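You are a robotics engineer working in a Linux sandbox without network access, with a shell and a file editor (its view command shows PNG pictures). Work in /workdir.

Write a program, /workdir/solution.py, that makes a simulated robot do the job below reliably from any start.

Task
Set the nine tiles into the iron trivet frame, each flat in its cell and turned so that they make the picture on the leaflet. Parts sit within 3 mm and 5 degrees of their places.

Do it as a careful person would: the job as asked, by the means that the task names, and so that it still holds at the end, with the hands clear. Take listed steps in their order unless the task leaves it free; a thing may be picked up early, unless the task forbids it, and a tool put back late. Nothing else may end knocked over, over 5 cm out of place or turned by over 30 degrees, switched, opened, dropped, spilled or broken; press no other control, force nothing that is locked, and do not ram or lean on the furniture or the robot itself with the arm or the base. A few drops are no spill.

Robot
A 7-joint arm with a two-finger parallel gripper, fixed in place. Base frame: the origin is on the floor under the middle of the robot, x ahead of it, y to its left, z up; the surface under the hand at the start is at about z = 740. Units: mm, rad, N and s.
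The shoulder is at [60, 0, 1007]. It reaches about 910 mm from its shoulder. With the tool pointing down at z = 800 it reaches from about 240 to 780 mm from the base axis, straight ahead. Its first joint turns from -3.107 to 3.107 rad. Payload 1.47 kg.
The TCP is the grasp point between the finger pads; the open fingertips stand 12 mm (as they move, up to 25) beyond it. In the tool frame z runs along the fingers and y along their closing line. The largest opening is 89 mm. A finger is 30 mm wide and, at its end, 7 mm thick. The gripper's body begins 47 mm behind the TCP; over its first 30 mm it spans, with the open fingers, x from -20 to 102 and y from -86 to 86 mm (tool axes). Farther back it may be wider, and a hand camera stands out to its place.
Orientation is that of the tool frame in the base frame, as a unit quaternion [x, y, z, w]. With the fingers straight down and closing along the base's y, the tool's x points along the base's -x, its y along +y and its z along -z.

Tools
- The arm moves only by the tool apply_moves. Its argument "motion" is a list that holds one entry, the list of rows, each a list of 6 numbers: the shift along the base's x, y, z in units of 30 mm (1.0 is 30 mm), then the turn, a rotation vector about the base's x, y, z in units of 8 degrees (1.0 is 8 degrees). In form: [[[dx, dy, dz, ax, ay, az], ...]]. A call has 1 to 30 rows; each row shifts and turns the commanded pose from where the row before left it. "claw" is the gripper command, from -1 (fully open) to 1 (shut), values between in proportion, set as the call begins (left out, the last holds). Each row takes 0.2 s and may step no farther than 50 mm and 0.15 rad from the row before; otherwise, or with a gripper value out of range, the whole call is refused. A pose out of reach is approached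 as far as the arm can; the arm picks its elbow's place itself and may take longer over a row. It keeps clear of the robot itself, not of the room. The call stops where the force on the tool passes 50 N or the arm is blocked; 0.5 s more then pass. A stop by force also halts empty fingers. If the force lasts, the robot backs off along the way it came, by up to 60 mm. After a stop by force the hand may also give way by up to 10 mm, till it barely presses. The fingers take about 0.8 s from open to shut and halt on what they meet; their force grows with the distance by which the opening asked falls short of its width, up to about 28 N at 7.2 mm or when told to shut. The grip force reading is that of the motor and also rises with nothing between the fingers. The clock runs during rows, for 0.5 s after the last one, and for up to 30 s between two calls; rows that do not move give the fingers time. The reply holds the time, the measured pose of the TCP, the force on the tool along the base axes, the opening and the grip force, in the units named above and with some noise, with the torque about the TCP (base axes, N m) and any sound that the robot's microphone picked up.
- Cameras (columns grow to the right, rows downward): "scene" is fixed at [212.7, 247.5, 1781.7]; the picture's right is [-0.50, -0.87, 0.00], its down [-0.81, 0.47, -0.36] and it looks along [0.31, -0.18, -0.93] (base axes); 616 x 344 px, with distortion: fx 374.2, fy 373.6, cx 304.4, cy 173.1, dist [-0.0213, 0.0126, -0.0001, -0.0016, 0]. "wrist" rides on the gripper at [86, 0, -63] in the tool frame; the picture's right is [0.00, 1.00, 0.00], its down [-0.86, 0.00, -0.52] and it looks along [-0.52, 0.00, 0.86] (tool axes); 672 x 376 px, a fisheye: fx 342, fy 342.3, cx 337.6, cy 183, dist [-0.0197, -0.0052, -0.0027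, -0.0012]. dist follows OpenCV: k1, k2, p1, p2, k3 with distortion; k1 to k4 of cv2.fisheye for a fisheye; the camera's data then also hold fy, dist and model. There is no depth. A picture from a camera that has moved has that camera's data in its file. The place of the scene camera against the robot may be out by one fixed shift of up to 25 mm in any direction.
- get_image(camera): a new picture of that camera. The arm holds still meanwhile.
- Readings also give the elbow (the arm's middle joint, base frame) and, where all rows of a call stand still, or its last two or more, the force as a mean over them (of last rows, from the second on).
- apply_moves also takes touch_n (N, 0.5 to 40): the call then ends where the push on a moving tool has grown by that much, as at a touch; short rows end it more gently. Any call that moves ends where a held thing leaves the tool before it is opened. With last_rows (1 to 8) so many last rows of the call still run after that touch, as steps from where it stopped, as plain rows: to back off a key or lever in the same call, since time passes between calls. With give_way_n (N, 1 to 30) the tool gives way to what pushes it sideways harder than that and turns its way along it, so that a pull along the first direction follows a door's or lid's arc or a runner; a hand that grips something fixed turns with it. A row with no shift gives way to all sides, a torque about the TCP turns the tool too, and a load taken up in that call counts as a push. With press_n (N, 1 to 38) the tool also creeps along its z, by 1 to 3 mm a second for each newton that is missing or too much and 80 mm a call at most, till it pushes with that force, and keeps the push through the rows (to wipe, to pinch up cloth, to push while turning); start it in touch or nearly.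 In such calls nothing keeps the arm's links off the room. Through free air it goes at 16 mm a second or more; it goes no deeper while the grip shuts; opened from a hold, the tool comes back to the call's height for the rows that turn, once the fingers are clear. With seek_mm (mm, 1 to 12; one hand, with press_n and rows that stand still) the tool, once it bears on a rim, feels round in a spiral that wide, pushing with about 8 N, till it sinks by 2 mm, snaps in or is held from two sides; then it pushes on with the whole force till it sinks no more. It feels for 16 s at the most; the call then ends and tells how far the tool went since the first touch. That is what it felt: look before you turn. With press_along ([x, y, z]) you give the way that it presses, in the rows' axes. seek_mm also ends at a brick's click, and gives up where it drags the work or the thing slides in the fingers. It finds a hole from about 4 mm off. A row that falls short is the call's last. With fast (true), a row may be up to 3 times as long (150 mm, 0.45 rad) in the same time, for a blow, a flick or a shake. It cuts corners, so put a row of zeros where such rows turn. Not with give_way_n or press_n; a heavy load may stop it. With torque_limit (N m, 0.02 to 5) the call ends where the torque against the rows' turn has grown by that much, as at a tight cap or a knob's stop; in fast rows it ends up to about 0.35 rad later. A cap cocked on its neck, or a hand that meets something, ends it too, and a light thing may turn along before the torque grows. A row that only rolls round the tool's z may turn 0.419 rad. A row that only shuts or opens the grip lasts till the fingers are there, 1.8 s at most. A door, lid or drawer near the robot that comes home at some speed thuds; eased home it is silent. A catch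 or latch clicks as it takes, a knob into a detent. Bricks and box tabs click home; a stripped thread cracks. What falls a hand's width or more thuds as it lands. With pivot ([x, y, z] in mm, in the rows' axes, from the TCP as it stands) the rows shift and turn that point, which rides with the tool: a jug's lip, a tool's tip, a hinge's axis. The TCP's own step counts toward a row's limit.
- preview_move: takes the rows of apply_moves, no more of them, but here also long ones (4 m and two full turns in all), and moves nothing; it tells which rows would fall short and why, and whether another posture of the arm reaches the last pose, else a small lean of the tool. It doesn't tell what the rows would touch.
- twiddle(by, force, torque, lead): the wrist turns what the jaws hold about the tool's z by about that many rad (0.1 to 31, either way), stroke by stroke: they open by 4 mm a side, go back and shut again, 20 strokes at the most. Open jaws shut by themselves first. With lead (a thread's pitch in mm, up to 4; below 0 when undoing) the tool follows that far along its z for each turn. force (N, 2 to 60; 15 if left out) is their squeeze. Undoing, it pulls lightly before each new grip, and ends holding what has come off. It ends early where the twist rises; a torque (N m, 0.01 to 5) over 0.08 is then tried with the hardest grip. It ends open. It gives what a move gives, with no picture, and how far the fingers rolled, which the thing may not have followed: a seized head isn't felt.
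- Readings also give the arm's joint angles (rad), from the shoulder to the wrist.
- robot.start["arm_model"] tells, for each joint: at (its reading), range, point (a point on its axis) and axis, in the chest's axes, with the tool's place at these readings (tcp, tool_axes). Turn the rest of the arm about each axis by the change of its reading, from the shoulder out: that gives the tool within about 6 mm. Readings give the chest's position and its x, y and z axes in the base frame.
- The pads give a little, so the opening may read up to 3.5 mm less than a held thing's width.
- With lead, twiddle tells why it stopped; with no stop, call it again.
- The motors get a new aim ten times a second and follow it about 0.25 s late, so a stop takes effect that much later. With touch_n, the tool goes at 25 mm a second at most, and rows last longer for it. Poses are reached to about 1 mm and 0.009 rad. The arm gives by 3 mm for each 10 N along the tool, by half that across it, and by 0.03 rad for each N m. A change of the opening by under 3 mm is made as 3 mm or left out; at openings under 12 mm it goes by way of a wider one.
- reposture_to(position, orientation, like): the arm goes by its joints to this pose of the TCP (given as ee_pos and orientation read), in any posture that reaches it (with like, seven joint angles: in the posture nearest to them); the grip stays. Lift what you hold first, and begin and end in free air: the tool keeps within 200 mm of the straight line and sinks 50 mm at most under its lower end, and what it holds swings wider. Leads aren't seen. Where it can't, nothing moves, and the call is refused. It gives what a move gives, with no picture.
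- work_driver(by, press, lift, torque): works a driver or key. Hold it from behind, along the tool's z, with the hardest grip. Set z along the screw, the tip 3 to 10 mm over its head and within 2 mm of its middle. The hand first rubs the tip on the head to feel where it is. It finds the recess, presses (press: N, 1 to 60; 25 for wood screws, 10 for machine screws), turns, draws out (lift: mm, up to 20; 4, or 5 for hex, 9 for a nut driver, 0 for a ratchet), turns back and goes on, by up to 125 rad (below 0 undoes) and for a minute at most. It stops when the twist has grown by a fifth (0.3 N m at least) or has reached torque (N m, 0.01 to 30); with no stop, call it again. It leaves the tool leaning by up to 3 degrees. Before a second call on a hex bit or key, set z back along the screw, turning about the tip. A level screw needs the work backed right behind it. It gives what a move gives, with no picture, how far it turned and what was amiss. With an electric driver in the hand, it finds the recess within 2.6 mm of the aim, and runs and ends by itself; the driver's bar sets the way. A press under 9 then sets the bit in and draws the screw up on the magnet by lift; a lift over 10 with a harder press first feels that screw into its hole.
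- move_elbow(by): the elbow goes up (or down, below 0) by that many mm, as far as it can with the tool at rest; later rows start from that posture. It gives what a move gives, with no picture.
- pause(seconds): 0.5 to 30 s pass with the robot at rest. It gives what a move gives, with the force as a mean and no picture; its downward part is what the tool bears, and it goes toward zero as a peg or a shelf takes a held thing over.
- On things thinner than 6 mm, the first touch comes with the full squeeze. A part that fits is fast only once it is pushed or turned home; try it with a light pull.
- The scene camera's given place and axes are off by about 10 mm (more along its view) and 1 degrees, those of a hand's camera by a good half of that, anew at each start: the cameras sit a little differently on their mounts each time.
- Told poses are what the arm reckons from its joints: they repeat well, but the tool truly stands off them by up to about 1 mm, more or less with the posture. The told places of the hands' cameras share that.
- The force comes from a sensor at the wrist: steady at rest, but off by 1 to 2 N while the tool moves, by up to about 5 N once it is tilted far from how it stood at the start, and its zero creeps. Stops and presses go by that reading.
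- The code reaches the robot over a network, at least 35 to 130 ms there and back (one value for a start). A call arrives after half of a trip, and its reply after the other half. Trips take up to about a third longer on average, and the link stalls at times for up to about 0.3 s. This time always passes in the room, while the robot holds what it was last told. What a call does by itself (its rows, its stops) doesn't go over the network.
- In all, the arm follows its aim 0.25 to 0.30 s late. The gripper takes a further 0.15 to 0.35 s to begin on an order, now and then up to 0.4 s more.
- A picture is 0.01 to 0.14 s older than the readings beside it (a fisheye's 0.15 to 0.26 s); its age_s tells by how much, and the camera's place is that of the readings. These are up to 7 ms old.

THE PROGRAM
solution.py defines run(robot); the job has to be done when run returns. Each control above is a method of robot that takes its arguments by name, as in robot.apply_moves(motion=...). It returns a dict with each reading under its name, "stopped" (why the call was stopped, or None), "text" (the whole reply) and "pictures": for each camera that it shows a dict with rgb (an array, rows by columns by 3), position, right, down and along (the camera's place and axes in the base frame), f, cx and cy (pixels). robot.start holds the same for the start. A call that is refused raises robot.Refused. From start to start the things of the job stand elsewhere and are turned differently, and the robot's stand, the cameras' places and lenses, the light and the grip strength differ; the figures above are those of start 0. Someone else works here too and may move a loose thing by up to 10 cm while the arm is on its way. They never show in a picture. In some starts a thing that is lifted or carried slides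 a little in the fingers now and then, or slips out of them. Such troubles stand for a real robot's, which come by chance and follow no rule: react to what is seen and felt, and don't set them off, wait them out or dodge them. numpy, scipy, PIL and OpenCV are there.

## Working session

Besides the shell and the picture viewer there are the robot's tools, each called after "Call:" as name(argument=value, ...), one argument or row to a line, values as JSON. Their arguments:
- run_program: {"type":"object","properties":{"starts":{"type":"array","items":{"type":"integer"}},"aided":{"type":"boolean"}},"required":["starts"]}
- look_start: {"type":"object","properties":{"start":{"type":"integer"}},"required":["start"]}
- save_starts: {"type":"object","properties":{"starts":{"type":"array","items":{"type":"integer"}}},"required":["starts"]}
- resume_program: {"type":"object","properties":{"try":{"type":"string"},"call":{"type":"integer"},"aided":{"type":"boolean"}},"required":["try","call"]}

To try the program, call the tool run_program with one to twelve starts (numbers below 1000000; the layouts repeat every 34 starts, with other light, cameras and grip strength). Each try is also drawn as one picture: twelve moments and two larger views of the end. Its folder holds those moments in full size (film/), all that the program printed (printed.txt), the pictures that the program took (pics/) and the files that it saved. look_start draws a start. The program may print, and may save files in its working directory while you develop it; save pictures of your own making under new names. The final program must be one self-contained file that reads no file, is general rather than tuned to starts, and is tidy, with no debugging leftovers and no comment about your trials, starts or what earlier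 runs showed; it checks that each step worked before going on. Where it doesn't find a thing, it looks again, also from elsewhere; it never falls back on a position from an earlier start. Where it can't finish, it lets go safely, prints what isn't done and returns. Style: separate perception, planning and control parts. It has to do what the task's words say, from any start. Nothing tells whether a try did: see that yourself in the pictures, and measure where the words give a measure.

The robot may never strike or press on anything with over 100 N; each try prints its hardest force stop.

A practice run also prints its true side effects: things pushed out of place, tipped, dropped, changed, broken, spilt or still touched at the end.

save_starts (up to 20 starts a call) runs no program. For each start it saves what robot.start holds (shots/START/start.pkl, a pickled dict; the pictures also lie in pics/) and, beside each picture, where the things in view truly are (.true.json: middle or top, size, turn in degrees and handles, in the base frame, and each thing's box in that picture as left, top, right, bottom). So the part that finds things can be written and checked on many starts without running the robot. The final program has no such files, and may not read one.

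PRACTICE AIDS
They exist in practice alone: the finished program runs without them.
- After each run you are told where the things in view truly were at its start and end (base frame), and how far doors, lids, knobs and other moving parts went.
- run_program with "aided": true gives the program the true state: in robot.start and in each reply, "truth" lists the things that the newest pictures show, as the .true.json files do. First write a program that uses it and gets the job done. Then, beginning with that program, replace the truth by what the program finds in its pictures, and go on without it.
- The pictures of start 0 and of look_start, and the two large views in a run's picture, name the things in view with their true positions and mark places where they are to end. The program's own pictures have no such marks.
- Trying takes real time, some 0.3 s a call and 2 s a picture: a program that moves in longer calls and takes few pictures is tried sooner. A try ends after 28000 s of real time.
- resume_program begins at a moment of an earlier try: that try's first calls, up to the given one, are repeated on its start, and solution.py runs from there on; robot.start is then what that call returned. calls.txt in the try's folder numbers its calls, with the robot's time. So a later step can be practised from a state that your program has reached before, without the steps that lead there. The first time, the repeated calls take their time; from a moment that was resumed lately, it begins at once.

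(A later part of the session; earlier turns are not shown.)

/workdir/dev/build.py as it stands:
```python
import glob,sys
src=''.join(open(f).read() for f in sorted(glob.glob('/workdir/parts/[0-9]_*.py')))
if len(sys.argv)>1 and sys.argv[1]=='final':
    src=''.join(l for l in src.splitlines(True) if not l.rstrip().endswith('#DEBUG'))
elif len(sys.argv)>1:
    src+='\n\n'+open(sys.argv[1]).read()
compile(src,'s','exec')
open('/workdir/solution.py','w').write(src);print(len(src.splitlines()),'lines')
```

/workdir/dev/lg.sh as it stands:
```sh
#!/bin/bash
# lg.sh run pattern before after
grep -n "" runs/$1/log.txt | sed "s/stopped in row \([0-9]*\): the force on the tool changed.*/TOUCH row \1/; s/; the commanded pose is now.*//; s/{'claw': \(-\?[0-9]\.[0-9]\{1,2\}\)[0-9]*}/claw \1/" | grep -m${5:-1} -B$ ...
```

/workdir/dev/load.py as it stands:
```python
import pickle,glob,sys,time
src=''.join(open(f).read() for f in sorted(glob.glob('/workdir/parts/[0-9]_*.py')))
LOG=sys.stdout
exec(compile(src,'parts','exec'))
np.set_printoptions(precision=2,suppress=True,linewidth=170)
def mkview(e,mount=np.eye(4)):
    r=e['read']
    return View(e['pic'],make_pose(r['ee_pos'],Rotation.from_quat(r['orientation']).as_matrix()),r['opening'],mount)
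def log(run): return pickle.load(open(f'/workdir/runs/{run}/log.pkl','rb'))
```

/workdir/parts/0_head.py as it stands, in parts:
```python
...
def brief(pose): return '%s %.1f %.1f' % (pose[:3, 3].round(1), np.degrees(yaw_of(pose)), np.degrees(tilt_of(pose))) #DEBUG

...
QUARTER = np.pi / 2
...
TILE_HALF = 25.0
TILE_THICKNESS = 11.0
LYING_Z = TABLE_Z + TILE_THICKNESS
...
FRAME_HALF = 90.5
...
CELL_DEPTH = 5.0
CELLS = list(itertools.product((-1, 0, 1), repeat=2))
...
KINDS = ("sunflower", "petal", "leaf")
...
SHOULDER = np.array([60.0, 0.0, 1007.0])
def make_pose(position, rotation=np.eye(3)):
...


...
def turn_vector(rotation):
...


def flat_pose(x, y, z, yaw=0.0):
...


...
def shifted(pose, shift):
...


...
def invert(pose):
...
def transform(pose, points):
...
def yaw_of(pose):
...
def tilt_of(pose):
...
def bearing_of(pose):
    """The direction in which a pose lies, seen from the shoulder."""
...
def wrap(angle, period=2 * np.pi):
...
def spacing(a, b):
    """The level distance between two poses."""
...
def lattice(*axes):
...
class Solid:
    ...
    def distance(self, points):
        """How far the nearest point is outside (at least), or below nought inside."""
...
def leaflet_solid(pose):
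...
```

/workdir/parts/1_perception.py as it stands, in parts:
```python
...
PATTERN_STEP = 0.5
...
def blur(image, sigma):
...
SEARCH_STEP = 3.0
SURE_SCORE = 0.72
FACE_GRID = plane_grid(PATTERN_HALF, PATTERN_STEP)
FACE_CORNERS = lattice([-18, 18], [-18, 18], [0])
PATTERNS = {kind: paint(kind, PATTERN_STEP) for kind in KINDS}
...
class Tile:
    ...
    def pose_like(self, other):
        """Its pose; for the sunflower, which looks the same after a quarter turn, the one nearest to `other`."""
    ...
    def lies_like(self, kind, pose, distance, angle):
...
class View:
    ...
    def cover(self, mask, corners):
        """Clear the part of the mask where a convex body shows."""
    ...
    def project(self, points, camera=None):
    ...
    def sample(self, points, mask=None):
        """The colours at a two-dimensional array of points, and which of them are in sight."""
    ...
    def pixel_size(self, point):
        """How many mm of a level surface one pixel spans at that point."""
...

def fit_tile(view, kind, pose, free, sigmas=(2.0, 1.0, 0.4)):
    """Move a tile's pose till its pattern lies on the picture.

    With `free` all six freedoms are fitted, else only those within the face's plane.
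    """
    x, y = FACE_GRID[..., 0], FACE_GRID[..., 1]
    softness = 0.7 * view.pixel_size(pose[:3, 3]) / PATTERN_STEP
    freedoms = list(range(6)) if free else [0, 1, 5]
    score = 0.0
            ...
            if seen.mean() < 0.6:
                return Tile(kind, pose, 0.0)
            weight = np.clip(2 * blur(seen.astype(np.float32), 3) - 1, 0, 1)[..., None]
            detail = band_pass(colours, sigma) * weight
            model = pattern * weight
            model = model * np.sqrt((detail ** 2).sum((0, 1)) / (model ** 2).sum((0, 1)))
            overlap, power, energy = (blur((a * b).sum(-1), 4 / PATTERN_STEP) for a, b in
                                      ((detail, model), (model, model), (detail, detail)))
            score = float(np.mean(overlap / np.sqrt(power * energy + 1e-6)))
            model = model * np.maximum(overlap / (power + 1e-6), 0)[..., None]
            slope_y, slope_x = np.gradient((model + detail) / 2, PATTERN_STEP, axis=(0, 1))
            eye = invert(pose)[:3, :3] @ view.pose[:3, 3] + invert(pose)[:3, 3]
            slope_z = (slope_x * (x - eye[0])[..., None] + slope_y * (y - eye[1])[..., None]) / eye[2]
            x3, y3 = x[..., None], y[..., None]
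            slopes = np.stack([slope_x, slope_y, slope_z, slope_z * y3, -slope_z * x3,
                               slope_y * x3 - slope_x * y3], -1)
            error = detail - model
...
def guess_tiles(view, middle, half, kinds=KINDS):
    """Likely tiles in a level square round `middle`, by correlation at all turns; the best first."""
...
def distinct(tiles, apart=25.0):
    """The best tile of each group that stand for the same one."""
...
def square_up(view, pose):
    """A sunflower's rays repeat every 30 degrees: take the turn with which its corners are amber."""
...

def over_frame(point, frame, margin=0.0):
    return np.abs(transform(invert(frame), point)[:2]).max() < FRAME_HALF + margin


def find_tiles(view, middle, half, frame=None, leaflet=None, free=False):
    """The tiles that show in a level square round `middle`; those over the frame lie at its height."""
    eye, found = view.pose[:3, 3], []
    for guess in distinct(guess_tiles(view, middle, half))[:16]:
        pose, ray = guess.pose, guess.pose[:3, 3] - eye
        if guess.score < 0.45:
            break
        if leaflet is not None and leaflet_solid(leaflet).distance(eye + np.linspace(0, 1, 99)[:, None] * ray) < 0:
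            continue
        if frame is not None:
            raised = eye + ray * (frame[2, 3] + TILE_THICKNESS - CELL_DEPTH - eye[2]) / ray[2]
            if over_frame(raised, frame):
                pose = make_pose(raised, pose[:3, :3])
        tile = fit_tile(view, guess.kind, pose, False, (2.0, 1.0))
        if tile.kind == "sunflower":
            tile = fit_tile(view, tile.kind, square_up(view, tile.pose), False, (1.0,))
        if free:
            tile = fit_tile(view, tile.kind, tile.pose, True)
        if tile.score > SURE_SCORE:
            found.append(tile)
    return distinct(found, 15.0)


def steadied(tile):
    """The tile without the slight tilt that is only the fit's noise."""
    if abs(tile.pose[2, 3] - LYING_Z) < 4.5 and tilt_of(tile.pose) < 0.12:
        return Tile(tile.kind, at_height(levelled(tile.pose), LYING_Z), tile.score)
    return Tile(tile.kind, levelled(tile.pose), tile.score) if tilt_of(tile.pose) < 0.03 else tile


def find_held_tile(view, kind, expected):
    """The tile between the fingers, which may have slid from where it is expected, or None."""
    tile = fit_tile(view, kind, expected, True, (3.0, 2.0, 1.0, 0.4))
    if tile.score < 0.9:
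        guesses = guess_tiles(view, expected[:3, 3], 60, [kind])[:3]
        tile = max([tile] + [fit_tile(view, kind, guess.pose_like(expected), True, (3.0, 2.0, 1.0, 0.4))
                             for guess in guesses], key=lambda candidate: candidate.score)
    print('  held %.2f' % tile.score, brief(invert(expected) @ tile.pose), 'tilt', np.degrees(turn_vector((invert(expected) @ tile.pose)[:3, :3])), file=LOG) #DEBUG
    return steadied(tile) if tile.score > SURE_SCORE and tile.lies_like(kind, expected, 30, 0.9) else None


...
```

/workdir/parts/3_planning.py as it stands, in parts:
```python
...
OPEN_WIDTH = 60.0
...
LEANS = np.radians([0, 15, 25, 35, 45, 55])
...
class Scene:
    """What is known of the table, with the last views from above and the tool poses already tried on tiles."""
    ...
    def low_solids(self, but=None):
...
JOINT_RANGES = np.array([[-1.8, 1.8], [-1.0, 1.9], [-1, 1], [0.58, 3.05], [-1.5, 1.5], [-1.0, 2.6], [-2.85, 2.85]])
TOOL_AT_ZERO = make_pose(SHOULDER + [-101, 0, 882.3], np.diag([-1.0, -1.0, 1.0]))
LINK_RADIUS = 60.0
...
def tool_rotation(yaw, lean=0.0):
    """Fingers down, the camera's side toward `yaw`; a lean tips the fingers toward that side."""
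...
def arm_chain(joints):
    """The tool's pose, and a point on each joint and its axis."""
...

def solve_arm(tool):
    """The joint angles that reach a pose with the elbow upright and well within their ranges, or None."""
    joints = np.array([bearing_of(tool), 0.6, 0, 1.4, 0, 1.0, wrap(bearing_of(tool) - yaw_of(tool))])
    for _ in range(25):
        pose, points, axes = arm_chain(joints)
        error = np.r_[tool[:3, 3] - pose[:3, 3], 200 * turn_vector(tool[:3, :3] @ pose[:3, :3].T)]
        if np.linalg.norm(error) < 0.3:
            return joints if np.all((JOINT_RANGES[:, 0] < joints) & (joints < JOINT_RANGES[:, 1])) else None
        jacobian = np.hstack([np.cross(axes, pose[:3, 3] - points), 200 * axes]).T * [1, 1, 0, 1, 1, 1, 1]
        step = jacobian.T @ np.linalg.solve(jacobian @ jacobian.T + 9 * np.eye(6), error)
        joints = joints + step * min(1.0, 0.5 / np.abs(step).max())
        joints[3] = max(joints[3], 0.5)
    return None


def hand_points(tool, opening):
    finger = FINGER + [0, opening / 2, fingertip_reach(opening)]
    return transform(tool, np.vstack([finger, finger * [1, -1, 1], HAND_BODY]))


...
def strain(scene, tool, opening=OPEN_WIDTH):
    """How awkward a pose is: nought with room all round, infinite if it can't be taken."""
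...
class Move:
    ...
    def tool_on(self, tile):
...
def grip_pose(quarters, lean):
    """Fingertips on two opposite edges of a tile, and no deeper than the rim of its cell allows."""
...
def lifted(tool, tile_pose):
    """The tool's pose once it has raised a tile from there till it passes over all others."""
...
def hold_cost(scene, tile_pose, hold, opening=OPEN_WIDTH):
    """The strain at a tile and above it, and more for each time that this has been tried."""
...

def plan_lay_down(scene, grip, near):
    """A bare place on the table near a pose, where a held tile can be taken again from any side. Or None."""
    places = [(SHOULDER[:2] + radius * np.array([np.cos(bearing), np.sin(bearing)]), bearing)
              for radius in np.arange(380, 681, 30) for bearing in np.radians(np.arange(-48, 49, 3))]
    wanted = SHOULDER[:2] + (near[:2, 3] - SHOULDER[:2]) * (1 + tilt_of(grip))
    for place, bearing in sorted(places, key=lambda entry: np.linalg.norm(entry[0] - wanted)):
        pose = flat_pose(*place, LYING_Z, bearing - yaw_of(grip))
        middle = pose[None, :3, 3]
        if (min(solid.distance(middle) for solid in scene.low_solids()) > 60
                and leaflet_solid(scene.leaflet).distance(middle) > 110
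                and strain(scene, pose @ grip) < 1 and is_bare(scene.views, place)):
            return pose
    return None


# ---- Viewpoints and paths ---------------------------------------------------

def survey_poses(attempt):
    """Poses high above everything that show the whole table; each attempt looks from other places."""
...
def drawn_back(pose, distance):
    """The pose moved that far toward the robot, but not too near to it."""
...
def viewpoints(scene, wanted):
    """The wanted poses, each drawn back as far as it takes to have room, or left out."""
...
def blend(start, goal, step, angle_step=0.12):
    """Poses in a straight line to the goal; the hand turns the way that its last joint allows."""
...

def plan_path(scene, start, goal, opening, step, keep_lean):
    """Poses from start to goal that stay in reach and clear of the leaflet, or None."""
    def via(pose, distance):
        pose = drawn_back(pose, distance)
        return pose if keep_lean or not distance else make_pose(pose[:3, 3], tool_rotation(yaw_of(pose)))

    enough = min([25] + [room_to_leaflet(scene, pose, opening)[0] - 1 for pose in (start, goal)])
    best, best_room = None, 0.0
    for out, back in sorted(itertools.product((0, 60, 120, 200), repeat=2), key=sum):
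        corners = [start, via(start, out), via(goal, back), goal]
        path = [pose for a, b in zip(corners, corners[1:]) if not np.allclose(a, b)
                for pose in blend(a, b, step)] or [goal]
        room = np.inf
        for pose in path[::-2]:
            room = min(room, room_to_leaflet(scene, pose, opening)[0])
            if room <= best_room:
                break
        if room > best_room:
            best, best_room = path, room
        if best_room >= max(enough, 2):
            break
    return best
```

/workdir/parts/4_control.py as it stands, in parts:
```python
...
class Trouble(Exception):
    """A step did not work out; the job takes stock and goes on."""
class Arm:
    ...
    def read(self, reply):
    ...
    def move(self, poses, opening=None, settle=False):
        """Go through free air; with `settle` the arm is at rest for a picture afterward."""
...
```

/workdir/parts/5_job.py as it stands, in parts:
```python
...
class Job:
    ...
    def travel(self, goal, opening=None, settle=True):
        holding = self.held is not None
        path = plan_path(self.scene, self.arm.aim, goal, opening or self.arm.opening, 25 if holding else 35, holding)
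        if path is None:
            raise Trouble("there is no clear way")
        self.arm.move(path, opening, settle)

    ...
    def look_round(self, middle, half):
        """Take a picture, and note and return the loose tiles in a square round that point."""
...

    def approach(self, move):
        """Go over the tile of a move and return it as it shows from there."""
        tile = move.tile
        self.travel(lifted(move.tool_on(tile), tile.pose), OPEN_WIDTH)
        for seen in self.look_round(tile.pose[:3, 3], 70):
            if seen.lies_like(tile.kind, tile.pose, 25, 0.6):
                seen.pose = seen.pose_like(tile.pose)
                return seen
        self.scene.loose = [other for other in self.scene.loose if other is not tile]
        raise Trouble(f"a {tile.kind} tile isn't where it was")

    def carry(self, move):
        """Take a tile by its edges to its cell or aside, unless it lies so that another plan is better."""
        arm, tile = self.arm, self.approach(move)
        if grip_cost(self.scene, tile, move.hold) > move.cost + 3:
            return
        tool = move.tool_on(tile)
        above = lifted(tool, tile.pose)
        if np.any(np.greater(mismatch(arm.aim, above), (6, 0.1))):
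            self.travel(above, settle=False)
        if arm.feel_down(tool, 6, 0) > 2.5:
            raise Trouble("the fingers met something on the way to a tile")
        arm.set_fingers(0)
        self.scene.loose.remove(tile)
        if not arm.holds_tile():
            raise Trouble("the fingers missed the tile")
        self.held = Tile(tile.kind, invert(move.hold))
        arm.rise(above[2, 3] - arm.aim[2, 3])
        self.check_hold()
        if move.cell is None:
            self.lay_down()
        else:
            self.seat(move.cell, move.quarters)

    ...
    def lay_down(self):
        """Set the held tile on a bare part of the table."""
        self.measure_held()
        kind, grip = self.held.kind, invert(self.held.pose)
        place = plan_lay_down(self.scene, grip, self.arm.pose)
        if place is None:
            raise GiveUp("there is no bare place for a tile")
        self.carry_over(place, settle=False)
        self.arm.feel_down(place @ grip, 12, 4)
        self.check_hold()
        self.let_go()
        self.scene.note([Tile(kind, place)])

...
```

```bash
cd /workdir && cp -r parts dev/v2 && python - <<'E'
p='parts/1_perception.py'; s=open(p).read()
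s=s.replace('''def fit_tile(view, kind, pose, free, sigmas''','''def glare(image):
    """Where a face image is washed out to an even white."""
    paleness = blur(image.min(-1), 1 / PATTERN_STEP)
    return cv2.erode(np.float32(paleness > max(190, paleness.max() - 20)), np.ones((5, 5)))


def fit_tile(view, kind, pose, free, sigmas''')
s=s.replace("score = float(np.mean(overlap / np.sqrt(power * energy + 1e-6)))","score = float(np.average(overlap / np.sqrt(power * energy + 1e-6), weights=1 - 0.9 * glare(colours)))")
open(p,'w').write(s)
E
cat > dev/t17.py <<'E'
exec(open('/workdir/dev/load.py').read())
L=log('010_start9')
for i,kind,p in [(25,'petal',flat_pose(528.2,30.7,775.2,np.radians(63))),(30,'leaf',flat_pose(693.8,157,751,np.radians(53)))]:
    v=mkview(L[i],L[i]['mount'])
    for free in (False,True):
        t=fit_tile(v,kind,p,free,(3.0,2.0,1.0,0.4)); print(i,t.score,brief(t.pose))
    c,s=v.sample(transform(p,FACE_GRID)); print(glare(c).mean())
    print([(g.kind,brief(g.pose),g.score) for g in find_tiles(v,p[:3,3],70,free=True)])
    for k in KINDS: print(k,[round(fit_tile(v,k,p@flat_pose(0,0,0,q*QUARTER),True,(3.0,2.0,1.0,0.4)).score,2) for q in range(4)])
E
python dev/t17.py
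```

```text
25 0.8213331699371338 [528.2  31.  775.2] 63.0 0.0
25 0.8215054273605347 [528.3  31.3 775.7] 63.0 1.0
0.3939506
[('petal', '[528.3  31.3 775.7] 63.0 1.0', 0.8216230869293213)]
sunflower [-0.06, -0.06, -0.06, -0.06]
petal [0.82, 0.11, 0.16, 0.22]
leaf [0.06, 0.08, 0.08, 0.39]
30 0.870123028755188 [693.7 157.1 751. ] 53.1 0.0
30 0.870651125907898 [693.8 157.2 751.2] 53.2 0.2
0.38716048
[('leaf', '[693.8 157.2 751.2] 53.2 0.2', 0.870642900466919)]
sunflower [-0.1, -0.1, -0.1, -0.1]
petal [0.5, 0.11, 0.58, 0.34]
leaf [0.87, 0.5, 0.73, 0.33]
```

```bash
cd /workdir && python - <<'E'
p='parts/1_perception.py'; s=open(p).read()
a=s.index('def find_tiles('); b=s.index('def steadied(')
s=s[:a]+'''def refine(view, guess, frame, free):
    """Fit a guessed tile to the picture; one that shows over the frame lies at its height."""
    pose, eye = guess.pose, view.pose[:3, 3]
    if frame is not None:
        ray = pose[:3, 3] - eye
        raised = eye + ray * (frame[2, 3] + TILE_THICKNESS - CELL_DEPTH - eye[2]) / ray[2]
        if over_frame(raised, frame):
            pose = make_pose(raised, pose[:3, :3])
    tile = fit_tile(view, guess.kind, pose, False, (2.0, 1.0))
    if tile.kind == "sunflower":
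        tile = fit_tile(view, tile.kind, square_up(view, tile.pose), False, (1.0,))
    return fit_tile(view, tile.kind, tile.pose, True) if free else tile


def find_tiles(view, middle, half, frame, leaflet, free=False):
    """The tiles that show in a level square round `middle`. Where the best guess fits poorly, its rivals are tried."""
    guesses, found = guess_tiles(view, middle, half), []
    for best in distinct(guesses)[:16]:
        if best.score < 0.45 or leaflet_solid(leaflet).distance(np.linspace(view.pose, best.pose, 99)[:, :3, 3]) < 0:
            continue
        found.append(refine(view, best, frame, free))
        if found[-1].score < CLEAR_SCORE:
            rivals = [guess for guess in guesses if guess.score > max(0.45, best.score - 0.15)
                      and spacing(guess.pose, best.pose) < 12 and not guess.lies_like(best.kind, best.pose, 12, 0.6)]
            found += [refine(view, rival, frame, free) for rival in rivals[:3]]
    return distinct([tile for tile in found if tile.score > SURE_SCORE], 15.0)


'''+s[b:]
s=s.replace("SURE_SCORE = 0.72\n","SURE_SCORE = 0.72\nCLEAR_SCORE = 0.9\n").replace("    if tile.score < 0.9:\n","    if tile.score < CLEAR_SCORE:\n")
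s=s.replace('''    pose, eye = guess.pose, view.pose[:3, 3]
    if frame is not None:
        ray = pose[:3, 3] - eye
        raised = eye + ray * (frame[2, 3] + TILE_THICKNESS - CELL_DEPTH - eye[2]) / ray[2]
        if over_frame(raised, frame):
            pose = make_pose(raised, pose[:3, :3])
    tile = fit_tile(view, guess.kind, pose, False, (2.0, 1.0))
''','''    eye = view.pose[:3, 3]
    ray = guess.pose[:3, 3] - eye
    raised = eye + ray * (frame[2, 3] + TILE_THICKNESS - CELL_DEPTH - eye[2]) / ray[2]
    pose = make_pose(raised, guess.pose[:3, :3]) if over_frame(raised, frame) else guess.pose
    tile = fit_tile(view, guess.kind, pose, False, (2.0, 1.0))
''')
s=s.replace('''def over_frame(point, frame, margin=0.0):
    return np.abs(transform(invert(frame), point)[:2]).max() < FRAME_HALF + margin


''','')
s=s.replace('''    pose = make_pose(raised, guess.pose[:3, :3]) if over_frame(raised, frame) else guess.pose
''','''    over_frame = np.abs(transform(invert(frame), raised)[:2]).max() < FRAME_HALF
    pose = make_pose(raised, guess.pose[:3, :3]) if over_frame else guess.pose
''')
open(p,'w').write(s)
E
grep -n over_frame parts/*.py
cat > dev/t18.py <<'E'
exec(open('/workdir/dev/load.py').read())
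import re,collections
rng=np.random.default_rng(0)
far=flat_pose(3000,0,763); res=collections.Counter()
for run in ['010_start10','010_start2','010_start3','010_start8']:
    L=log(run); txt=open(f'runs/{run}/log.txt').read()
    for m in re.finditer(r"PLAN (\w+) \[\s*([-\d.]+)\s+([-\d.]+)\s+751. *\] ([-\d.]+).*\n.*\n  picture (\d+)",txt):
        kind=m[1]; p=flat_pose(float(m[2]),float(m[3]),751,np.radians(float(m[4]))); e=L[int(m[5])]
        v=mkview(e,e['mount']); t=[t for t in find_tiles(v,p[:3,3],70,far,far,True) if t.lies_like(kind,p,25,.6)]
        if not t: print('none',run,m[5]); continue
        t=t[0]; rgb=v.rgb.copy()
        for k in range(2):
            c=transform(t.pose,[*rng.uniform(-20,20,2),0]); px=v.project(c); sg=rng.uniform(11,16)/v.pixel_size(c)
            r,cc=np.indices(rgb.shape[:2]); mask=np.ones(rgb.shape[:2],np.uint8); v.cover(mask,transform(t.pose,lattice([-25,25],[-25,25],[0])))
            g=np.exp(-((r-px[1])**2+(cc-px[0])**2)/(2*sg**2))*(1-mask)*rng.uniform(1,2.5)
            lin=(rgb/248)**2.2+g[...,None]; v.rgb=(248*np.clip(lin,0,1)**(1/2.2)+rng.normal(0,1.5,rgb.shape)).astype(np.float32)
            f=[u for u in find_tiles(v,p[:3,3],70,far,far,True) if spacing(u.pose,t.pose)<25]
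            k2='miss' if not f else 'ok' if f[0].lies_like(kind,t.pose,2.5,.1) else 'wrong'
            res[k2]+=1
            if k2!='ok': print(run,m[5],kind,k2,glare(v.sample(transform(t.pose,FACE_GRID))[0]).mean().round(2),round(fit_tile(v,kind,t.pose,True).score,2),[(u.kind,brief(invert(t.pose)@u.pose),round(u.score,2)) for u in f])
print(res)
E
time python dev/t18.py
```

```text
parts/1_perception.py:265:    over_frame = np.abs(transform(invert(frame), raised)[:2]).max() < FRAME_HALF
parts/1_perception.py:266:    pose = make_pose(raised, guess.pose[:3, :3]) if over_frame else guess.pose
010_start10 14 petal wrong 0.44 0.8 [('petal', '[-1.9 -0.5 -3.9] 1.7 4.0', 0.8)]
010_start10 23 petal miss 0.52 0.19 []
010_start10 23 petal miss 0.44 0.43 []
010_start10 29 leaf miss 0.49 0.34 []
010_start2 11 sunflower wrong 0.56 0.02 [('leaf', '[-12.2 -15.9 -51.7] -87.9 20.5', 0.74)]
010_start2 17 petal miss 0.55 0.77 []
010_start2 20 petal miss 0.66 0.63 []
010_start2 34 leaf miss 0.42 0.52 []
010_start2 34 leaf miss 0.31 0.75 []
010_start2 37 leaf wrong 0.26 0.77 [('leaf', '[  2.   -4.8 -13.4] 5.8 34.5', 0.73)]
010_start2 37 leaf miss 0.46 0.52 []
010_start3 14 petal wrong 0.99 0.22 [('leaf', '[ 12.7  13.  -40.4] 91.0 5.1', 0.76)]
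010_start3 14 petal wrong 0.91 0.48 [('leaf', '[ 16.5  14.4 -48.1] 90.7 4.7', 0.76)]
010_start3 17 petal miss 0.49 0.7 []
010_start3 20 petal wrong 0.42 0.88 [('petal', '[-2.1 -0.4 -3.8] 1.2 3.0', 0.88)]
010_start3 22 petal wrong 0.3 0.73 [('petal', '[-3.7 -0.2 -8. ] -1.2 55.3', 0.73)]
010_start3 27 petal wrong 0.38 0.73 [('petal', '[ 1.1 -0.8 -3. ] -0.5 10.4', 0.73)]
010_start3 35 leaf miss 0.47 0.79 []
010_start8 11 sunflower miss 0.5 0.73 []
010_start8 14 petal miss 0.81 0.31 []
010_start8 17 petal miss 0.43 0.76 []
010_start8 19 petal miss 0.46 0.71 []
010_start8 22 petal miss 0.46 0.46 []
010_start8 36 leaf wrong 0.54 0.83 [('leaf', '[-4.   1.  -6.1] 0.1 2.5', 0.83)]
Counter({'ok': 56, 'miss': 15, 'wrong': 9})
real	0m30.933s
user	0m30.967s
sys	0m0.080s
```

```bash
cd /workdir && grep -h "  held" runs/010*/log.txt runs/009*/log.txt | awk '{print $2}' | sort | uniq -c | tr '\n' ' '; echo; grep -h "CHECK" runs/010*/log.txt | sed 's/.*) \([-0-9.]*\) .*/\1/' | sort | uniq -c| tr '\n' ' '; echo;  grep -h "SURVEY" runs/010*/log.txt | grep -o "', [01]\.[0-9]*)" | sort | uniq -c| tr '\n' ' '; echo; grep -h "  seen" runs/010*/log.txt | grep -o "', [01]\.[0-9]*)" | sort | uniq -c| tr '\n' ' '; grep -h "  held 0.[0-8]" runs/010*/log.txt runs/009*/log.txt
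```

```text
      1 0.81       2 0.82       1 0.84       1 0.85       3 0.86       1 0.87       3 0.88       2 0.89       5 0.90       4 0.91      19 0.92      15 0.93      16 0.94      12 0.95      18 0.96      19 0.97       4 0.98       1 0.99 
      1 0.05       1 0.14       1 0.19       1 0.23       1 0.43       1 0.61       3 0.96       7 0.97      16 0.98      65 0.99      17 1.00 
      4 ', 0.97)      13 ', 0.98)      31 ', 0.99)       6 ', 1.0) 
      1 ', 0.73)       1 ', 0.74)       1 ', 0.75)       1 ', 0.78)       2 ', 0.82)       2 ', 0.83)       1 ', 0.84)       1 ', 0.86)       1 ', 0.87)       2 ', 0.88)       1 ', 0.89)       1 ', 0.92)       1 ', 0.95)       1 ', 0.96)       4 ', 0.97)      17 ', 0.98)      51 ', 0.99)      13 ', 1.0)   held 0.88 [ 0.5  0.4 -0.1] 0.0 0.1 tilt [0.06 0.13 0.02]
  held 0.88 [-0.3 -0.4  0.3] -0.0 0.2 tilt [ 0.2   0.09 -0.02]
  held 0.87 [-0.5 -0.1 -0.5] -0.0 0.2 tilt [ 0.17  0.11 -0.01]
  held 0.86 [0.4 0.3 0.2] 0.0 0.3 tilt [0.29 0.04 0.04]
  held 0.86 [ 0.5  0.3 -0.2] 0.2 0.3 tilt [0.19 0.22 0.21]
  held 0.85 [-0.4 -0.6  0.4] -0.1 0.4 tilt [-0.02  0.45 -0.11]
  held 0.84 [ 0.1  0.3 -0.1] -0.1 0.3 tilt [-0.08  0.34 -0.07]
  held 0.82 [ 0.3  0.4 -0.4] 0.1 0.7 tilt [0.04 0.69 0.1 ]
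  held 0.82 [ 0.1 -0.   0.2] -0.0 1.0 tilt [-0.12  0.97 -0.01]
  held 0.81 [ 0.1 -0.  -0.2] -0.1 1.1 tilt [-0.06  1.14 -0.08]
  held 0.89 [ 0.3 -0.9  0.4] -0.1 0.1 tilt [ 0.06  0.   -0.11]
  held 0.86 [-0.3  0.2  0.4] -0.0 0.2 tilt [-0.15 -0.19 -0.04]
  held 0.88 [-1.  -0.8  0.7] 0.6 0.1 tilt [ 0.01 -0.1   0.57]
  held 0.89 [-0.   0.8  1.6] 0.7 0.2 tilt [0.21 0.13 0.71]
```

```bash
cd /workdir && python - <<'E'
p='parts/1_perception.py'; s=open(p).read()
s=s.replace("score = float(np.average(overlap / np.sqrt(power * energy + 1e-6), weights=1 - 0.9 * glare(colours)))","score = float(np.mean(overlap / np.sqrt(power * energy + 1e-6)))")
a=s.index('def glare('); b=s.index('def fit_tile(')
s=s[:a]+s[b:]
open(p,'w').write(s)
E
sed -i 's/glare(v.sample(transform(t.pose,FACE_GRID))\[0\]).mean().round(2),//; s/range(2):/range(4):/' dev/t18.py; python dev/t18.py | grep -v miss\ 
```

```text
010_start2 37 leaf wrong 0.77 [('leaf', '[ 1.2 -3.2 -9.9] 2.6 35.6', 0.77)]
Counter({'miss': 107, 'ok': 52, 'wrong': 1})
```

```bash
cd /workdir && python - <<'E'
p='parts/1_perception.py'; s=open(p).read()
a=s.index('def refine('); b=s.index('def steadied(')
s=s[:a]+'''def find_tiles(view, middle, half, frame, leaflet, free=False):
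    """The tiles that show in a level square round `middle`; those over the frame lie at its height."""
    eye, found = view.pose[:3, 3], []
    for guess in distinct(guess_tiles(view, middle, half))[:16]:
        ray = guess.pose[:3, 3] - eye
        if guess.score < 0.45 or leaflet_solid(leaflet).distance(np.linspace(eye, eye + ray, 99)) < 0:
            continue
        raised = eye + ray * (frame[2, 3] + TILE_THICKNESS - CELL_DEPTH - eye[2]) / ray[2]
        over_frame = np.abs(transform(invert(frame), raised)[:2]).max() < FRAME_HALF
        pose = make_pose(raised, guess.pose[:3, :3]) if over_frame else guess.pose
        tile = fit_tile(view, guess.kind, pose, False, (2.0, 1.0))
        if tile.kind == "sunflower":
            tile = fit_tile(view, tile.kind, square_up(view, tile.pose), False, (1.0,))
        if free:
            tile = fit_tile(view, tile.kind, tile.pose, True)
        if tile.score > SURE_SCORE and tile.pose[2, 3] > LYING_Z - 6:
            found.append(tile)
    return distinct(found, 15.0)


'''+s[b:]
open(p,'w').write(s)
p='parts/5_job.py'; s=open(p).read()
a=s.index('    def approach('); b=s.index('    def carry(')
s=s[:a]+'''    def approach(self, move):
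        """Go over the tile of a move and return it as it shows; against glare, look from a little aside too."""
        tile = move.tile
        above = lifted(move.tool_on(tile), tile.pose)
        aside = viewpoints(self.scene, [shifted(above, -55 * above[:3, 0] * [1, 1, 0] + [0, 0, 20])])
        for pose in itertools.chain([above], aside):
            self.travel(pose, OPEN_WIDTH)
            sightings = [seen for seen in self.look_round(tile.pose[:3, 3], 70)
                         if seen.lies_like(tile.kind, tile.pose, 25, 0.6)]
            if sightings and sightings[0].score > CLEAR_SCORE:
                break
        if not sightings:
            self.scene.loose = [other for other in self.scene.loose if other is not tile]
            raise Trouble(f"a {tile.kind} tile isn't where it was")
        sightings[0].pose = sightings[0].pose_like(tile.pose)
        return sightings[0]

'''+s[b:]
open(p,'w').write(s)
E
W=250 dev/lg.sh 010_start7 "no clear way" 12 8 1; grep SURVEY runs/010_start7/log.txt | cut -c1-900; grep -n "no clear way" runs/010_start7/log.txt | tail -1
```

```text
185:  picture 36
186:  frame fit [ 0.28 -0.06  0.21] [-0.05 -0.01 -0.01] [70. 21.] 90 of 65
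187:  CHECK (1, 1) 0.99 [ 0.6 -0.  -0.1] -0.9 0.5 True
188:PLAN leaf [ 785.9 -408.2  751. ] 23.1 0.0 hold [ 0.   5.8 19. ] -90.0 45.0 None cost 11.9 
189:   move 20 claw -0.35 to [ 783.6 -402.8  815. ] -66.9 45.0 err [-1.   0.  -1.3] [-0.  -0.1 -0.2] q [-0.09  1.36 -0.81  0.83  0.22  0.56  0.91] o 60.1 F [-1.2, 0.7, 1.4] t 271.7 
190:  picture 37
191:  seen [('leaf', '[ 785.2 -405.7  751.4] 22.8 2.9', 0.99)]
192:   move 11 {'touch_n': 3.0} to [ 783.  -400.3  770. ] -67.2 45.0 err [-0.6  0.6 -0.2] [ 0.  -0.2 -0.4] q [-0.11  1.46 -0.81  0.77  0.21  0.55  0.98] o 60.1 F [-1.2, 0.1, 1.5] t 275.6 
193:   move 2 claw 1.0 to [ 782.8 -400.2  770. ] -67.2 45.0 err [-0.4  0.5  0. ] [-0.1 -0.3 -0.3] q [-0.11  1.46 -0.81  0.77  0.21  0.55  0.98] o 50.2 F [-1.4, 0.3, 1.4] t 277.9 
194:   move 4 {} to [ 782.7 -400.   815. ] -67.2 45.0 err [-1.3  0.  -1.1] [ 0.1 -0.1 -0.5] q [-0.08  1.36 -0.81  0.85  0.21  0.57  0.93] o 50.2 F [-1.3, 0.3, 0.7] t 279.4 
195:  picture 38
196:  held 0.96 [ 0.5 -1.   0.7] 0.3 0.2 tilt [0.03 0.23 0.28]
197:TROUBLE there is no clear way
198:   move 3 {} to [ 762.4 -400.   827. ] -67.2 45.0 err [-0.2  0.5  0.2] [-0.1 -0.3 -0.3] q [ 0.01  1.26 -0.84  1.06  0.26  0.48  0.86] o 50.2 F [-1.1, 0.1, 0.9] t 281.1 
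199:  picture 39
200:  held 0.96 [-0.3  0.3 -0.4] -0.1 0.4 tilt [ 0.36 -0.06 -0.14]
201:TROUBLE there is no clear way
202:   move 2 {} to [ 742.3 -399.9  827. ] -67.2 45.0 err [0.3 0.3 0.4] [-0.1 -0.3 -0.3] q [ 0.06  1.2  -0.84  1.22  0.27  0.4   0.83] o 50.2 F [-1.3, 0.1, 0.9] t 282.8 
203:  picture 40
204:  held 0.96 [-1.2 -0.9 -0.2] 0.0 0.2 tilt [0.16 0.04 0.01]
205:TROUBLE there is no clear way
SURVEY frame [705.2  -1.6 763. ] 0.3 0.0 leaflet [895.6  -3.8 740. ] 4.0 0.0 9 [('petal', '[516.2 139.8 751. ] 47.0 0.0', 0.98), ('petal', '[ 479.5 -250.5  751. ] 42.6 0.0', 0.98), ('petal', '[572.8 235.3 751. ] -99.2 0.0', 0.98), ('petal', '[ 520.1 -114.8  751. ] -121.7 0.0', 0.98), ('leaf', '[ 515.2 -404.   751. ] 8.7 0.0', 0.98), ('leaf', '[ 748.2 -205.5  751. ] 128.3 0.0', 0.98), ('leaf', '[790.  200.8 751. ] -130.1 0.0', 0.97), ('sunflower', '[678.1 210.8 751. ] 43.3 0.0', 0.97), ('leaf', '[ 785.9 -408.2  751. ] 23.1 0.0', 0.97)]
273:TROUBLE there is no clear way
```

```bash
cd /workdir && W=250 dev/lg.sh 010_start7 "picture 57" 3 12 1; cat > dev/t19.py <<'E'
exec(open('/workdir/dev/load.py').read())
sc=Scene(flat_pose(705.2,-1.6,763,0.005),flat_pose(895.6,-3.8,740,np.radians(4)),[],set(CELLS[1:]))
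is_bare=lambda v,p:True
grip=grip_pose(3,np.radians(45)); tile=flat_pose(785.2,-405.7,751,np.radians(22.8))
start=lifted(tile@grip,tile)
place=plan_lay_down(sc,grip,start); print(brief(place))
goal=lifted(place@grip,place)
for p in [start]+blend(start,goal,25): print(brief(p),solve_arm(p))
print(plan_path(sc,start,goal,50,25,True) is not None)
E
python dev/t19.py
```

```text
268:  held 0.82 [ 0.3  0.4 -0.4] 0.1 0.7 tilt [0.04 0.69 0.1 ]
269:TROUBLE there is no clear way
270:   move 2 {} to [ 402.7 -399.5  827.1] -67.2 45.0 err [-0.1 -0.6 -0.2] [-0.1 -0.1 -0.4] q [ 0.11  0.51 -0.85  2.55  0.13 -0.44  0.49] o 50.2 F [-1.6, 0.3, 1.1] t 313.6 
271:  picture 57
272:  held 0.82 [ 0.1 -0.   0.2] -0.0 1.0 tilt [-0.12  0.97 -0.01]
273:TROUBLE there is no clear way
274:   move 2 {} to [ 382.7 -399.7  827. ] -67.2 45.0 err [-0.3 -0.3  0.1] [-0.1 -0.3 -0.3] q [ 0.08  0.47 -0.86  2.61  0.1  -0.48  0.48] o 50.2 F [-1.1, 0.3, 1.0] t 315.4 
275:  picture 58
276:  held 0.81 [ 0.1 -0.  -0.2] -0.1 1.1 tilt [-0.06  1.14 -0.08]
277:   move 8 {} to [ 510.4 -500.4  814.6] -48.0 45.1 err [ 0.3 -0.1 -0.4] [ 0.2 -0.2 -0.3] q [-0.69  0.69 -0.29  1.96 -0.58 -0.35  0.64] o 50.2 F [-1.6, 0.4, 1.1] t 318.3 
278:   move 21 {'touch_n': 3.0} to [ 510.4 -500.4  765.6] -48.0 45.1 err [-0.  -0.4  4.3] [ 0.2 -0.1 -0.2] q [-0.64  0.82 -0.34  1.93 -0.5  -0.43  0.62] o 50.2 F [-0.8, 0.3, 1.9] t 323.6 TOUCH row 21
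279:   move 2 claw -0.35 to [ 510.4 -500.4  769.9] -48.0 45.1 err [-0.1 -0.4  0. ] [ 0.2 -0.1 -0.2] q [-0.64  0.82 -0.34  1.93 -0.5  -0.43  0.62] o 60.1 F [-1.0, 0.4, 1.3] t 325.3 
280:   move 7 {} to [ 510.4 -500.5  814.9] -48.0 45.1 err [ 0.  -0.1  0. ] [ 0.1 -0.1 -0.4] q [-0.69  0.69 -0.28  1.97 -0.57 -0.34  0.62] o 60.1 F [-1.0, 0.2, 1.7] t 327.4 
281:   move 24 claw -1.0 to [ 402.7 -399.7  910. ] 48.0 0.0 err [ 0.   0.1 -0.2] [-0.   0.1 -0.4] q [-1.74  0.41  1.    1.89 -0.4   1.05 -1.42] o 88.8 F [-0.1, -0.3, 0.5] t 332.9 
282:  picture 59
283:  seen [('leaf', '[ 515.2 -506.1  750.6] 42.4 0.2', 0.99)]
[ 648.9 -340.   751. ] 60.0 0.0
[ 783.  -400.4  815. ] -67.2 45.0 [-0.41  1.23  0.    0.79 -0.87  0.69  1.33]
[ 763.1 -391.3  815. ] -61.9 45.0 [-0.45  1.06  0.    1.09 -0.98  0.53  1.39]
[ 743.2 -382.3  815. ] -56.6 45.0 [-0.48  0.96  0.    1.28 -1.1   0.39  1.44]
[ 723.3 -373.2  815. ] -51.3 45.0 [-0.52  0.88  0.    1.42 -1.23  0.28  1.48]
[ 703.5 -364.2  815. ] -45.9 45.0 [-0.56  0.81  0.    1.52 -1.37  0.18  1.55]
[ 683.6 -355.2  815. ] -40.6 45.0 None
[ 663.7 -346.1  815. ] -35.3 45.0 None
[ 643.9 -337.1  815. ] -30.0 45.0 [-0.52  0.66  0.    2.01 -0.   -0.31  0.  ]
False
```

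```bash
cd /workdir && python - <<'E'
p='parts/3_planning.py'; s=open(p).read()
a=s.index('def solve_arm('); b=s.index('def hand_points(')
s=s[:a]+'''def solve_arm(tool):
    """The joint angles that reach a pose with the elbow about upright and well within their ranges, or None."""
    joints = np.array([bearing_of(tool), 0.6, 0, 1.4, 0, 1.0, wrap(bearing_of(tool) - yaw_of(tool))])
    for _ in range(25):
        pose, points, axes = arm_chain(joints)
        error = np.r_[tool[:3, 3] - pose[:3, 3], 200 * turn_vector(tool[:3, :3] @ pose[:3, :3].T)]
        if np.linalg.norm(error) < 0.3:
            return joints if np.all((JOINT_RANGES[:, 0] < joints) & (joints < JOINT_RANGES[:, 1])) else None
        jacobian = np.hstack([np.cross(axes, pose[:3, 3] - points), 200 * axes]).T * JOINT_EASE
        step = JOINT_EASE * (jacobian.T @ np.linalg.solve(jacobian @ jacobian.T + 9 * np.eye(6), error))
        joints = joints + step * min(1.0, 0.5 / np.abs(step).max())
        joints[3] = max(joints[3], 0.5)
    return None


'''+s[b:]
s=s.replace("TOOL_AT_ZERO =","JOINT_EASE = np.array([1, 1, 0.4, 1, 1, 1, 1])\nTOOL_AT_ZERO =")
open(p,'w').write(s)
E
cat >> dev/t19.py <<'E'
for p in survey_poses(0)+survey_poses(1): print(solve_arm(p))
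rng=np.random.default_rng(0)
import collections; c=collections.Counter(); Q=[]
for i in range(300):
    b=rng.uniform(-.8,.8); r=rng.uniform(350,720)
    p=make_pose([60+r*np.cos(b),r*np.sin(b),790],tool_rotation(b+rng.uniform(-2.6,2.6)))
    q=solve_arm(p); c[q is None]+=1
    if q is not None: Q.append(q)
print(c,np.abs(Q).max(0))
c=collections.Counter()
sc=Scene(flat_pose(1705.2,-1.6,763,0.005),flat_pose(1895.6,-3.8,740,np.radians(4)),[],set(CELLS[1:]))
for i in range(300):
    b=rng.uniform(-.6,.6); r=rng.uniform(650,850)
    grip=grip_pose(0,rng.choice(LEANS[1:])); tile=flat_pose(60+r*np.cos(b),r*np.sin(b),751,b+rng.uniform(-1,1))
    if hold_cost(sc,tile,grip)>6: continue
    start=lifted(tile@grip,tile); place=plan_lay_down(sc,grip,start)
    c['noplace' if place is None else plan_path(sc,start,lifted(place@grip,place),50,25,True) is not None]+=1
print(c)
E
python dev/t19.py
```

```text
[ 648.9 -340.   751. ] 60.0 0.0
[ 783.  -400.4  815. ] -67.2 45.0 [-0.35  1.23 -0.16  0.81 -0.69  0.65  1.28]
[ 763.1 -391.3  815. ] -61.9 45.0 [-0.34  1.07 -0.18  1.11 -0.77  0.46  1.31]
[ 743.2 -382.3  815. ] -56.6 45.0 [-0.32  0.97 -0.24  1.31 -0.81  0.29  1.31]
[ 723.3 -373.2  815. ] -51.3 45.0 [-0.25  0.9  -0.37  1.48 -0.73  0.11  1.22]
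[ 703.5 -364.2  815. ] -45.9 45.0 [-0.2   0.85 -0.44  1.63 -0.64 -0.05  1.08]
[ 683.6 -355.2  815. ] -40.6 45.0 [-0.2   0.8  -0.42  1.78 -0.43 -0.17  0.78]
[ 663.7 -346.1  815. ] -35.3 45.0 [-0.31  0.73 -0.26  1.91 -0.19 -0.26  0.38]
[ 643.9 -337.1  815. ] -30.0 45.0 [-0.52  0.66 -0.    2.01 -0.   -0.31  0.  ]
True
[-0.59 -0.48 -0.    2.24 -0.    0.87 -0.  ]
[-0.45 -0.35 -0.    2.35 -0.    0.28  0.  ]
[ 0.   -0.35  0.    2.35  0.    0.28  0.  ]
[ 0.   -0.48  0.    2.24  0.    0.87  0.  ]
[ 0.59 -0.48  0.    2.24  0.    0.87  0.  ]
[ 0.45 -0.35  0.    2.35  0.    0.28 -0.  ]
[-0.35 -0.25 -0.    2.03 -0.    0.83  0.  ]
[-0.21 -0.11  0.    2.12  0.    0.26  0.  ]
[ 0.24 -0.11 -0.    2.12 -0.    0.26  0.  ]
[ 0.24 -0.25 -0.    2.03  0.    0.83 -0.  ]
[ 0.84 -0.25 -0.    2.03  0.    0.83 -0.  ]
[ 0.7  -0.11  0.    2.12 -0.    0.26  0.  ]
Counter({False: 300}) [0.8  1.2  0.   2.67 0.   1.27 2.6 ]
Counter({True: 226, False: 10})
```

```bash
cd /workdir && python - <<'E'
p='parts/3_planning.py'; s=open(p).read()
a=s.index('def plan_lay_down('); b=s.index('# ---- Viewpoints and paths')
s=s[:a]+'''def plan_lay_down(scene, grip, tool):
    """A bare place on the table near the tool, where a held tile can be taken again from any side. Or None."""
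    places = [(SHOULDER[:2] + radius * np.array([np.cos(bearing), np.sin(bearing)]), bearing)
              for radius in np.arange(380, 681, 30) for bearing in np.radians(np.arange(-48, 49, 3))]
    wanted = SHOULDER[:2] + (tool[:2, 3] - SHOULDER[:2]) * (1 + tilt_of(grip))
    for place, bearing in sorted(places, key=lambda entry: np.linalg.norm(entry[0] - wanted)):
        pose = flat_pose(*place, LYING_Z, bearing - yaw_of(grip))
        middle = pose[None, :3, 3]
        if (min(solid.distance(middle) for solid in scene.low_solids()) > 60
                and leaflet_solid(scene.leaflet).distance(middle) > 110
                and strain(scene, pose @ grip) < 1 and is_bare(scene.views, place)
                and plan_path(scene, tool, lifted(pose @ grip, pose), 2 * TILE_HALF, True)):
            return pose
    return None


'''+s[b:]
s=s.replace('''def plan_path(scene, start, goal, opening, step, keep_lean):
    """Poses from start to goal that stay in reach and clear of the leaflet, or None."""
    def via(pose, distance):
        pose = drawn_back(pose, distance)
        return pose if keep_lean or not distance else make_pose(pose[:3, 3], tool_rotation(yaw_of(pose)))
''','''def plan_path(scene, start, goal, opening, holding):
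    """Poses from start to goal that stay in reach and clear of the leaflet, or None. A held tile stays level."""
    def via(pose, distance):
        pose = drawn_back(pose, distance)
        return pose if holding or not distance else make_pose(pose[:3, 3], tool_rotation(yaw_of(pose)))
''').replace("for pose in blend(a, b, step)] or [goal]","for pose in blend(a, b, 25 if holding else 35)] or [goal]")
open(p,'w').write(s)
p='parts/5_job.py'; s=open(p).read()
s=s.replace('''        holding = self.held is not None
        path = plan_path(self.scene, self.arm.aim, goal, opening or self.arm.opening, 25 if holding else 35, holding)
''','''        path = plan_path(self.scene, self.arm.aim, goal, opening or self.arm.opening, self.held is not None)
''').replace("place = plan_lay_down(self.scene, grip, self.arm.pose)","place = plan_lay_down(self.scene, grip, self.arm.aim)")
open(p,'w').write(s)
E
sed -i 's/50,25,True/50,True/g' dev/t19.py; time python dev/t19.py | tail -1; grep -n "JOINT_EASE\|def approach\|CLEAR_SCORE" parts/*.py
```

```text
Counter({True: 226, 'noplace': 10})
parts/1_perception.py:71:CLEAR_SCORE = 0.9
parts/1_perception.py:284:    if tile.score < CLEAR_SCORE:
parts/3_planning.py:64:JOINT_EASE = np.array([1, 1, 0.4, 1, 1, 1, 1])
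parts/3_planning.py:99:        jacobian = np.hstack([np.cross(axes, pose[:3, 3] - points), 200 * axes]).T * JOINT_EASE
parts/3_planning.py:100:        step = JOINT_EASE * (jacobian.T @ np.linalg.solve(jacobian @ jacobian.T + 9 * np.eye(6), error))
parts/5_job.py:140:    def approach(self, move):
parts/5_job.py:149:            if sightings and sightings[0].score > CLEAR_SCORE:
real	4m28.840s
user	4m27.299s
sys	0m0.167s
```

```bash
cd /workdir && cat > dev/t20.py <<'E'
exec(open('/workdir/dev/load.py').read())
is_bare=lambda v,p:True
rng=np.random.default_rng(0)
sc=Scene(flat_pose(1705.2,-1.6,763,0.005),flat_pose(1895.6,-3.8,740,np.radians(4)),[],set(CELLS[1:]))
pp=plan_path; n=0; tot=0
for i in range(300):
    b=rng.uniform(-.6,.6); r=rng.uniform(650,850)
    grip=grip_pose(0,rng.choice(LEANS[1:])); tile=flat_pose(60+r*np.cos(b),r*np.sin(b),751,b+rng.uniform(-1,1))
    if hold_cost(sc,tile,grip)>6: continue
    tot+=1
    start=lifted(tile@grip,tile); plan_path=lambda *a:True; place=plan_lay_down(sc,grip,start)
    goal=lifted(place@grip,place)
    if pp(sc,start,goal,50,True) is None:
        n+=1
        if n<4:
            print('---',r)
            for p in [start]+blend(start,goal,25): print(brief(p),solve_arm(p))
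print(n,tot)
E
time python dev/t20.py
```

```text
--- 734.5374442395317
[ 769.3 -164.7  813.6] -67.8 55.0 [ 0.09  0.93 -0.2   1.36 -1.13  0.8   1.99]
[ 763.2 -161.9  813.6] -61.6 55.0 [ 0.1   0.86 -0.24  1.48 -1.23  0.67  2.03]
[ 757.1 -159.   813.6] -55.4 55.0 [ 0.11  0.81 -0.27  1.57 -1.35  0.55  2.08]
[ 751.  -156.2  813.6] -49.2 55.0 [ 0.14  0.78 -0.34  1.63 -1.48  0.42  2.15]
[ 744.9 -153.3  813.6] -43.0 55.0 None
[ 738.8 -150.5  813.6] -36.8 55.0 None
[ 732.7 -147.7  813.6] -30.6 55.0 [ 0.59  1.05 -0.99  1.94 -0.4  -0.42  1.27]
[ 726.6 -144.8  813.6] -24.4 55.0 [ 0.4   0.89 -0.69  2.   -0.09 -0.51  0.69]
[ 720.6 -142.   813.6] -18.2 55.0 [ 0.15  0.79 -0.4   2.04 -0.04 -0.58  0.36]
[ 714.5 -139.1  813.6] -12.0 55.0 [-0.21  0.73  0.    2.07  0.   -0.62 -0.  ]
--- 679.7528024464996
[639.1 343.6 813.6] 85.6 55.0 [ 0.17  0.76  0.21  1.63  1.24  0.78 -2.14]
[639.2 342.6 813.6] 79.4 55.0 [ 0.18  0.73  0.23  1.7   1.35  0.68 -2.17]
[639.2 341.6 813.6] 73.2 55.0 [ 0.17  0.7   0.27  1.75  1.47  0.57 -2.21]
[639.2 340.6 813.6] 67.1 55.0 None
[639.3 339.6 813.6] 60.9 55.0 None
[639.3 338.6 813.6] 54.7 55.0 None
[639.3 337.6 813.6] 48.5 55.0 None
[639.4 336.6 813.6] 42.4 55.0 [-0.1   0.87  0.69  2.06  0.06 -0.53 -0.66]
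[639.4 335.6 813.6] 36.2 55.0 [ 0.15  0.78  0.41  2.06  0.03 -0.59 -0.36]
[639.4 334.5 813.6] 30.0 55.0 [ 0.52  0.73  0.    2.07  0.   -0.62 -0.  ]
--- 772.8746493897993
[794.5 219.1 813.6] -38.1 55.0 [ 0.58  1.07 -0.19  1.11 -1.04  0.84  1.86]
[783.6 217.8 813.6] -31.9 55.0 [ 0.59  0.98 -0.23  1.29 -1.14  0.69  1.92]
[772.7 216.4 813.6] -25.6 55.0 [ 0.6   0.9  -0.27  1.42 -1.26  0.55  1.97]
[761.8 215.  813.6] -19.4 55.0 [ 0.63  0.85 -0.33  1.52 -1.39  0.42  2.05]
[750.9 213.6 813.6] -13.2 55.0 None
[740.  212.3 813.6] -6.9 55.0 None
[729.1 210.9 813.6] -0.7 55.0 [ 1.08  1.06 -0.98  1.88 -0.43 -0.4   1.3 ]
[718.2 209.5 813.6] 5.5 55.0 [ 0.91  0.91 -0.69  1.97 -0.1  -0.49  0.71]
[707.2 208.1 813.6] 11.8 55.0 [ 0.67  0.8  -0.4   2.02 -0.04 -0.57  0.37]
[696.3 206.8 813.6] 18.0 55.0 [ 0.31  0.73 -0.    2.07 -0.   -0.62  0.  ]
13 244
real	0m5.915s
user	0m5.951s
sys	0m0.083s
```

```bash
cd /workdir && python - <<'E'
p='parts/3_planning.py'; s=open(p).read()
a=s.index('    for place, bearing in sorted(places'); b=s.index('# ---- Viewpoints and paths')
s=s[:a]+'''    for place, bearing in sorted(places, key=lambda entry: np.linalg.norm(entry[0] - wanted)):
        middle = [[*place, LYING_Z]]
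        if (min(solid.distance(middle) for solid in scene.low_solids()) < 60
                or leaflet_solid(scene.leaflet).distance(middle) < 110 or not is_bare(scene.views, place)):
            continue
        for yaw in (bearing, yaw_of(tool)):
            pose = flat_pose(*place, LYING_Z, yaw - yaw_of(grip))
            if strain(scene, pose @ grip) < 1.5 and plan_path(scene, tool, lifted(pose @ grip, pose),
                                                              2 * TILE_HALF, True):
                return pose
    return None


'''+s[b:]
open(p,'w').write(s)
E
time timeout 500 python dev/t19.py | tail -1; python dev/build.py
```

```text
Counter({True: 236})
1525 lines
real	0m8.396s
user	0m8.418s
sys	0m0.064s
```

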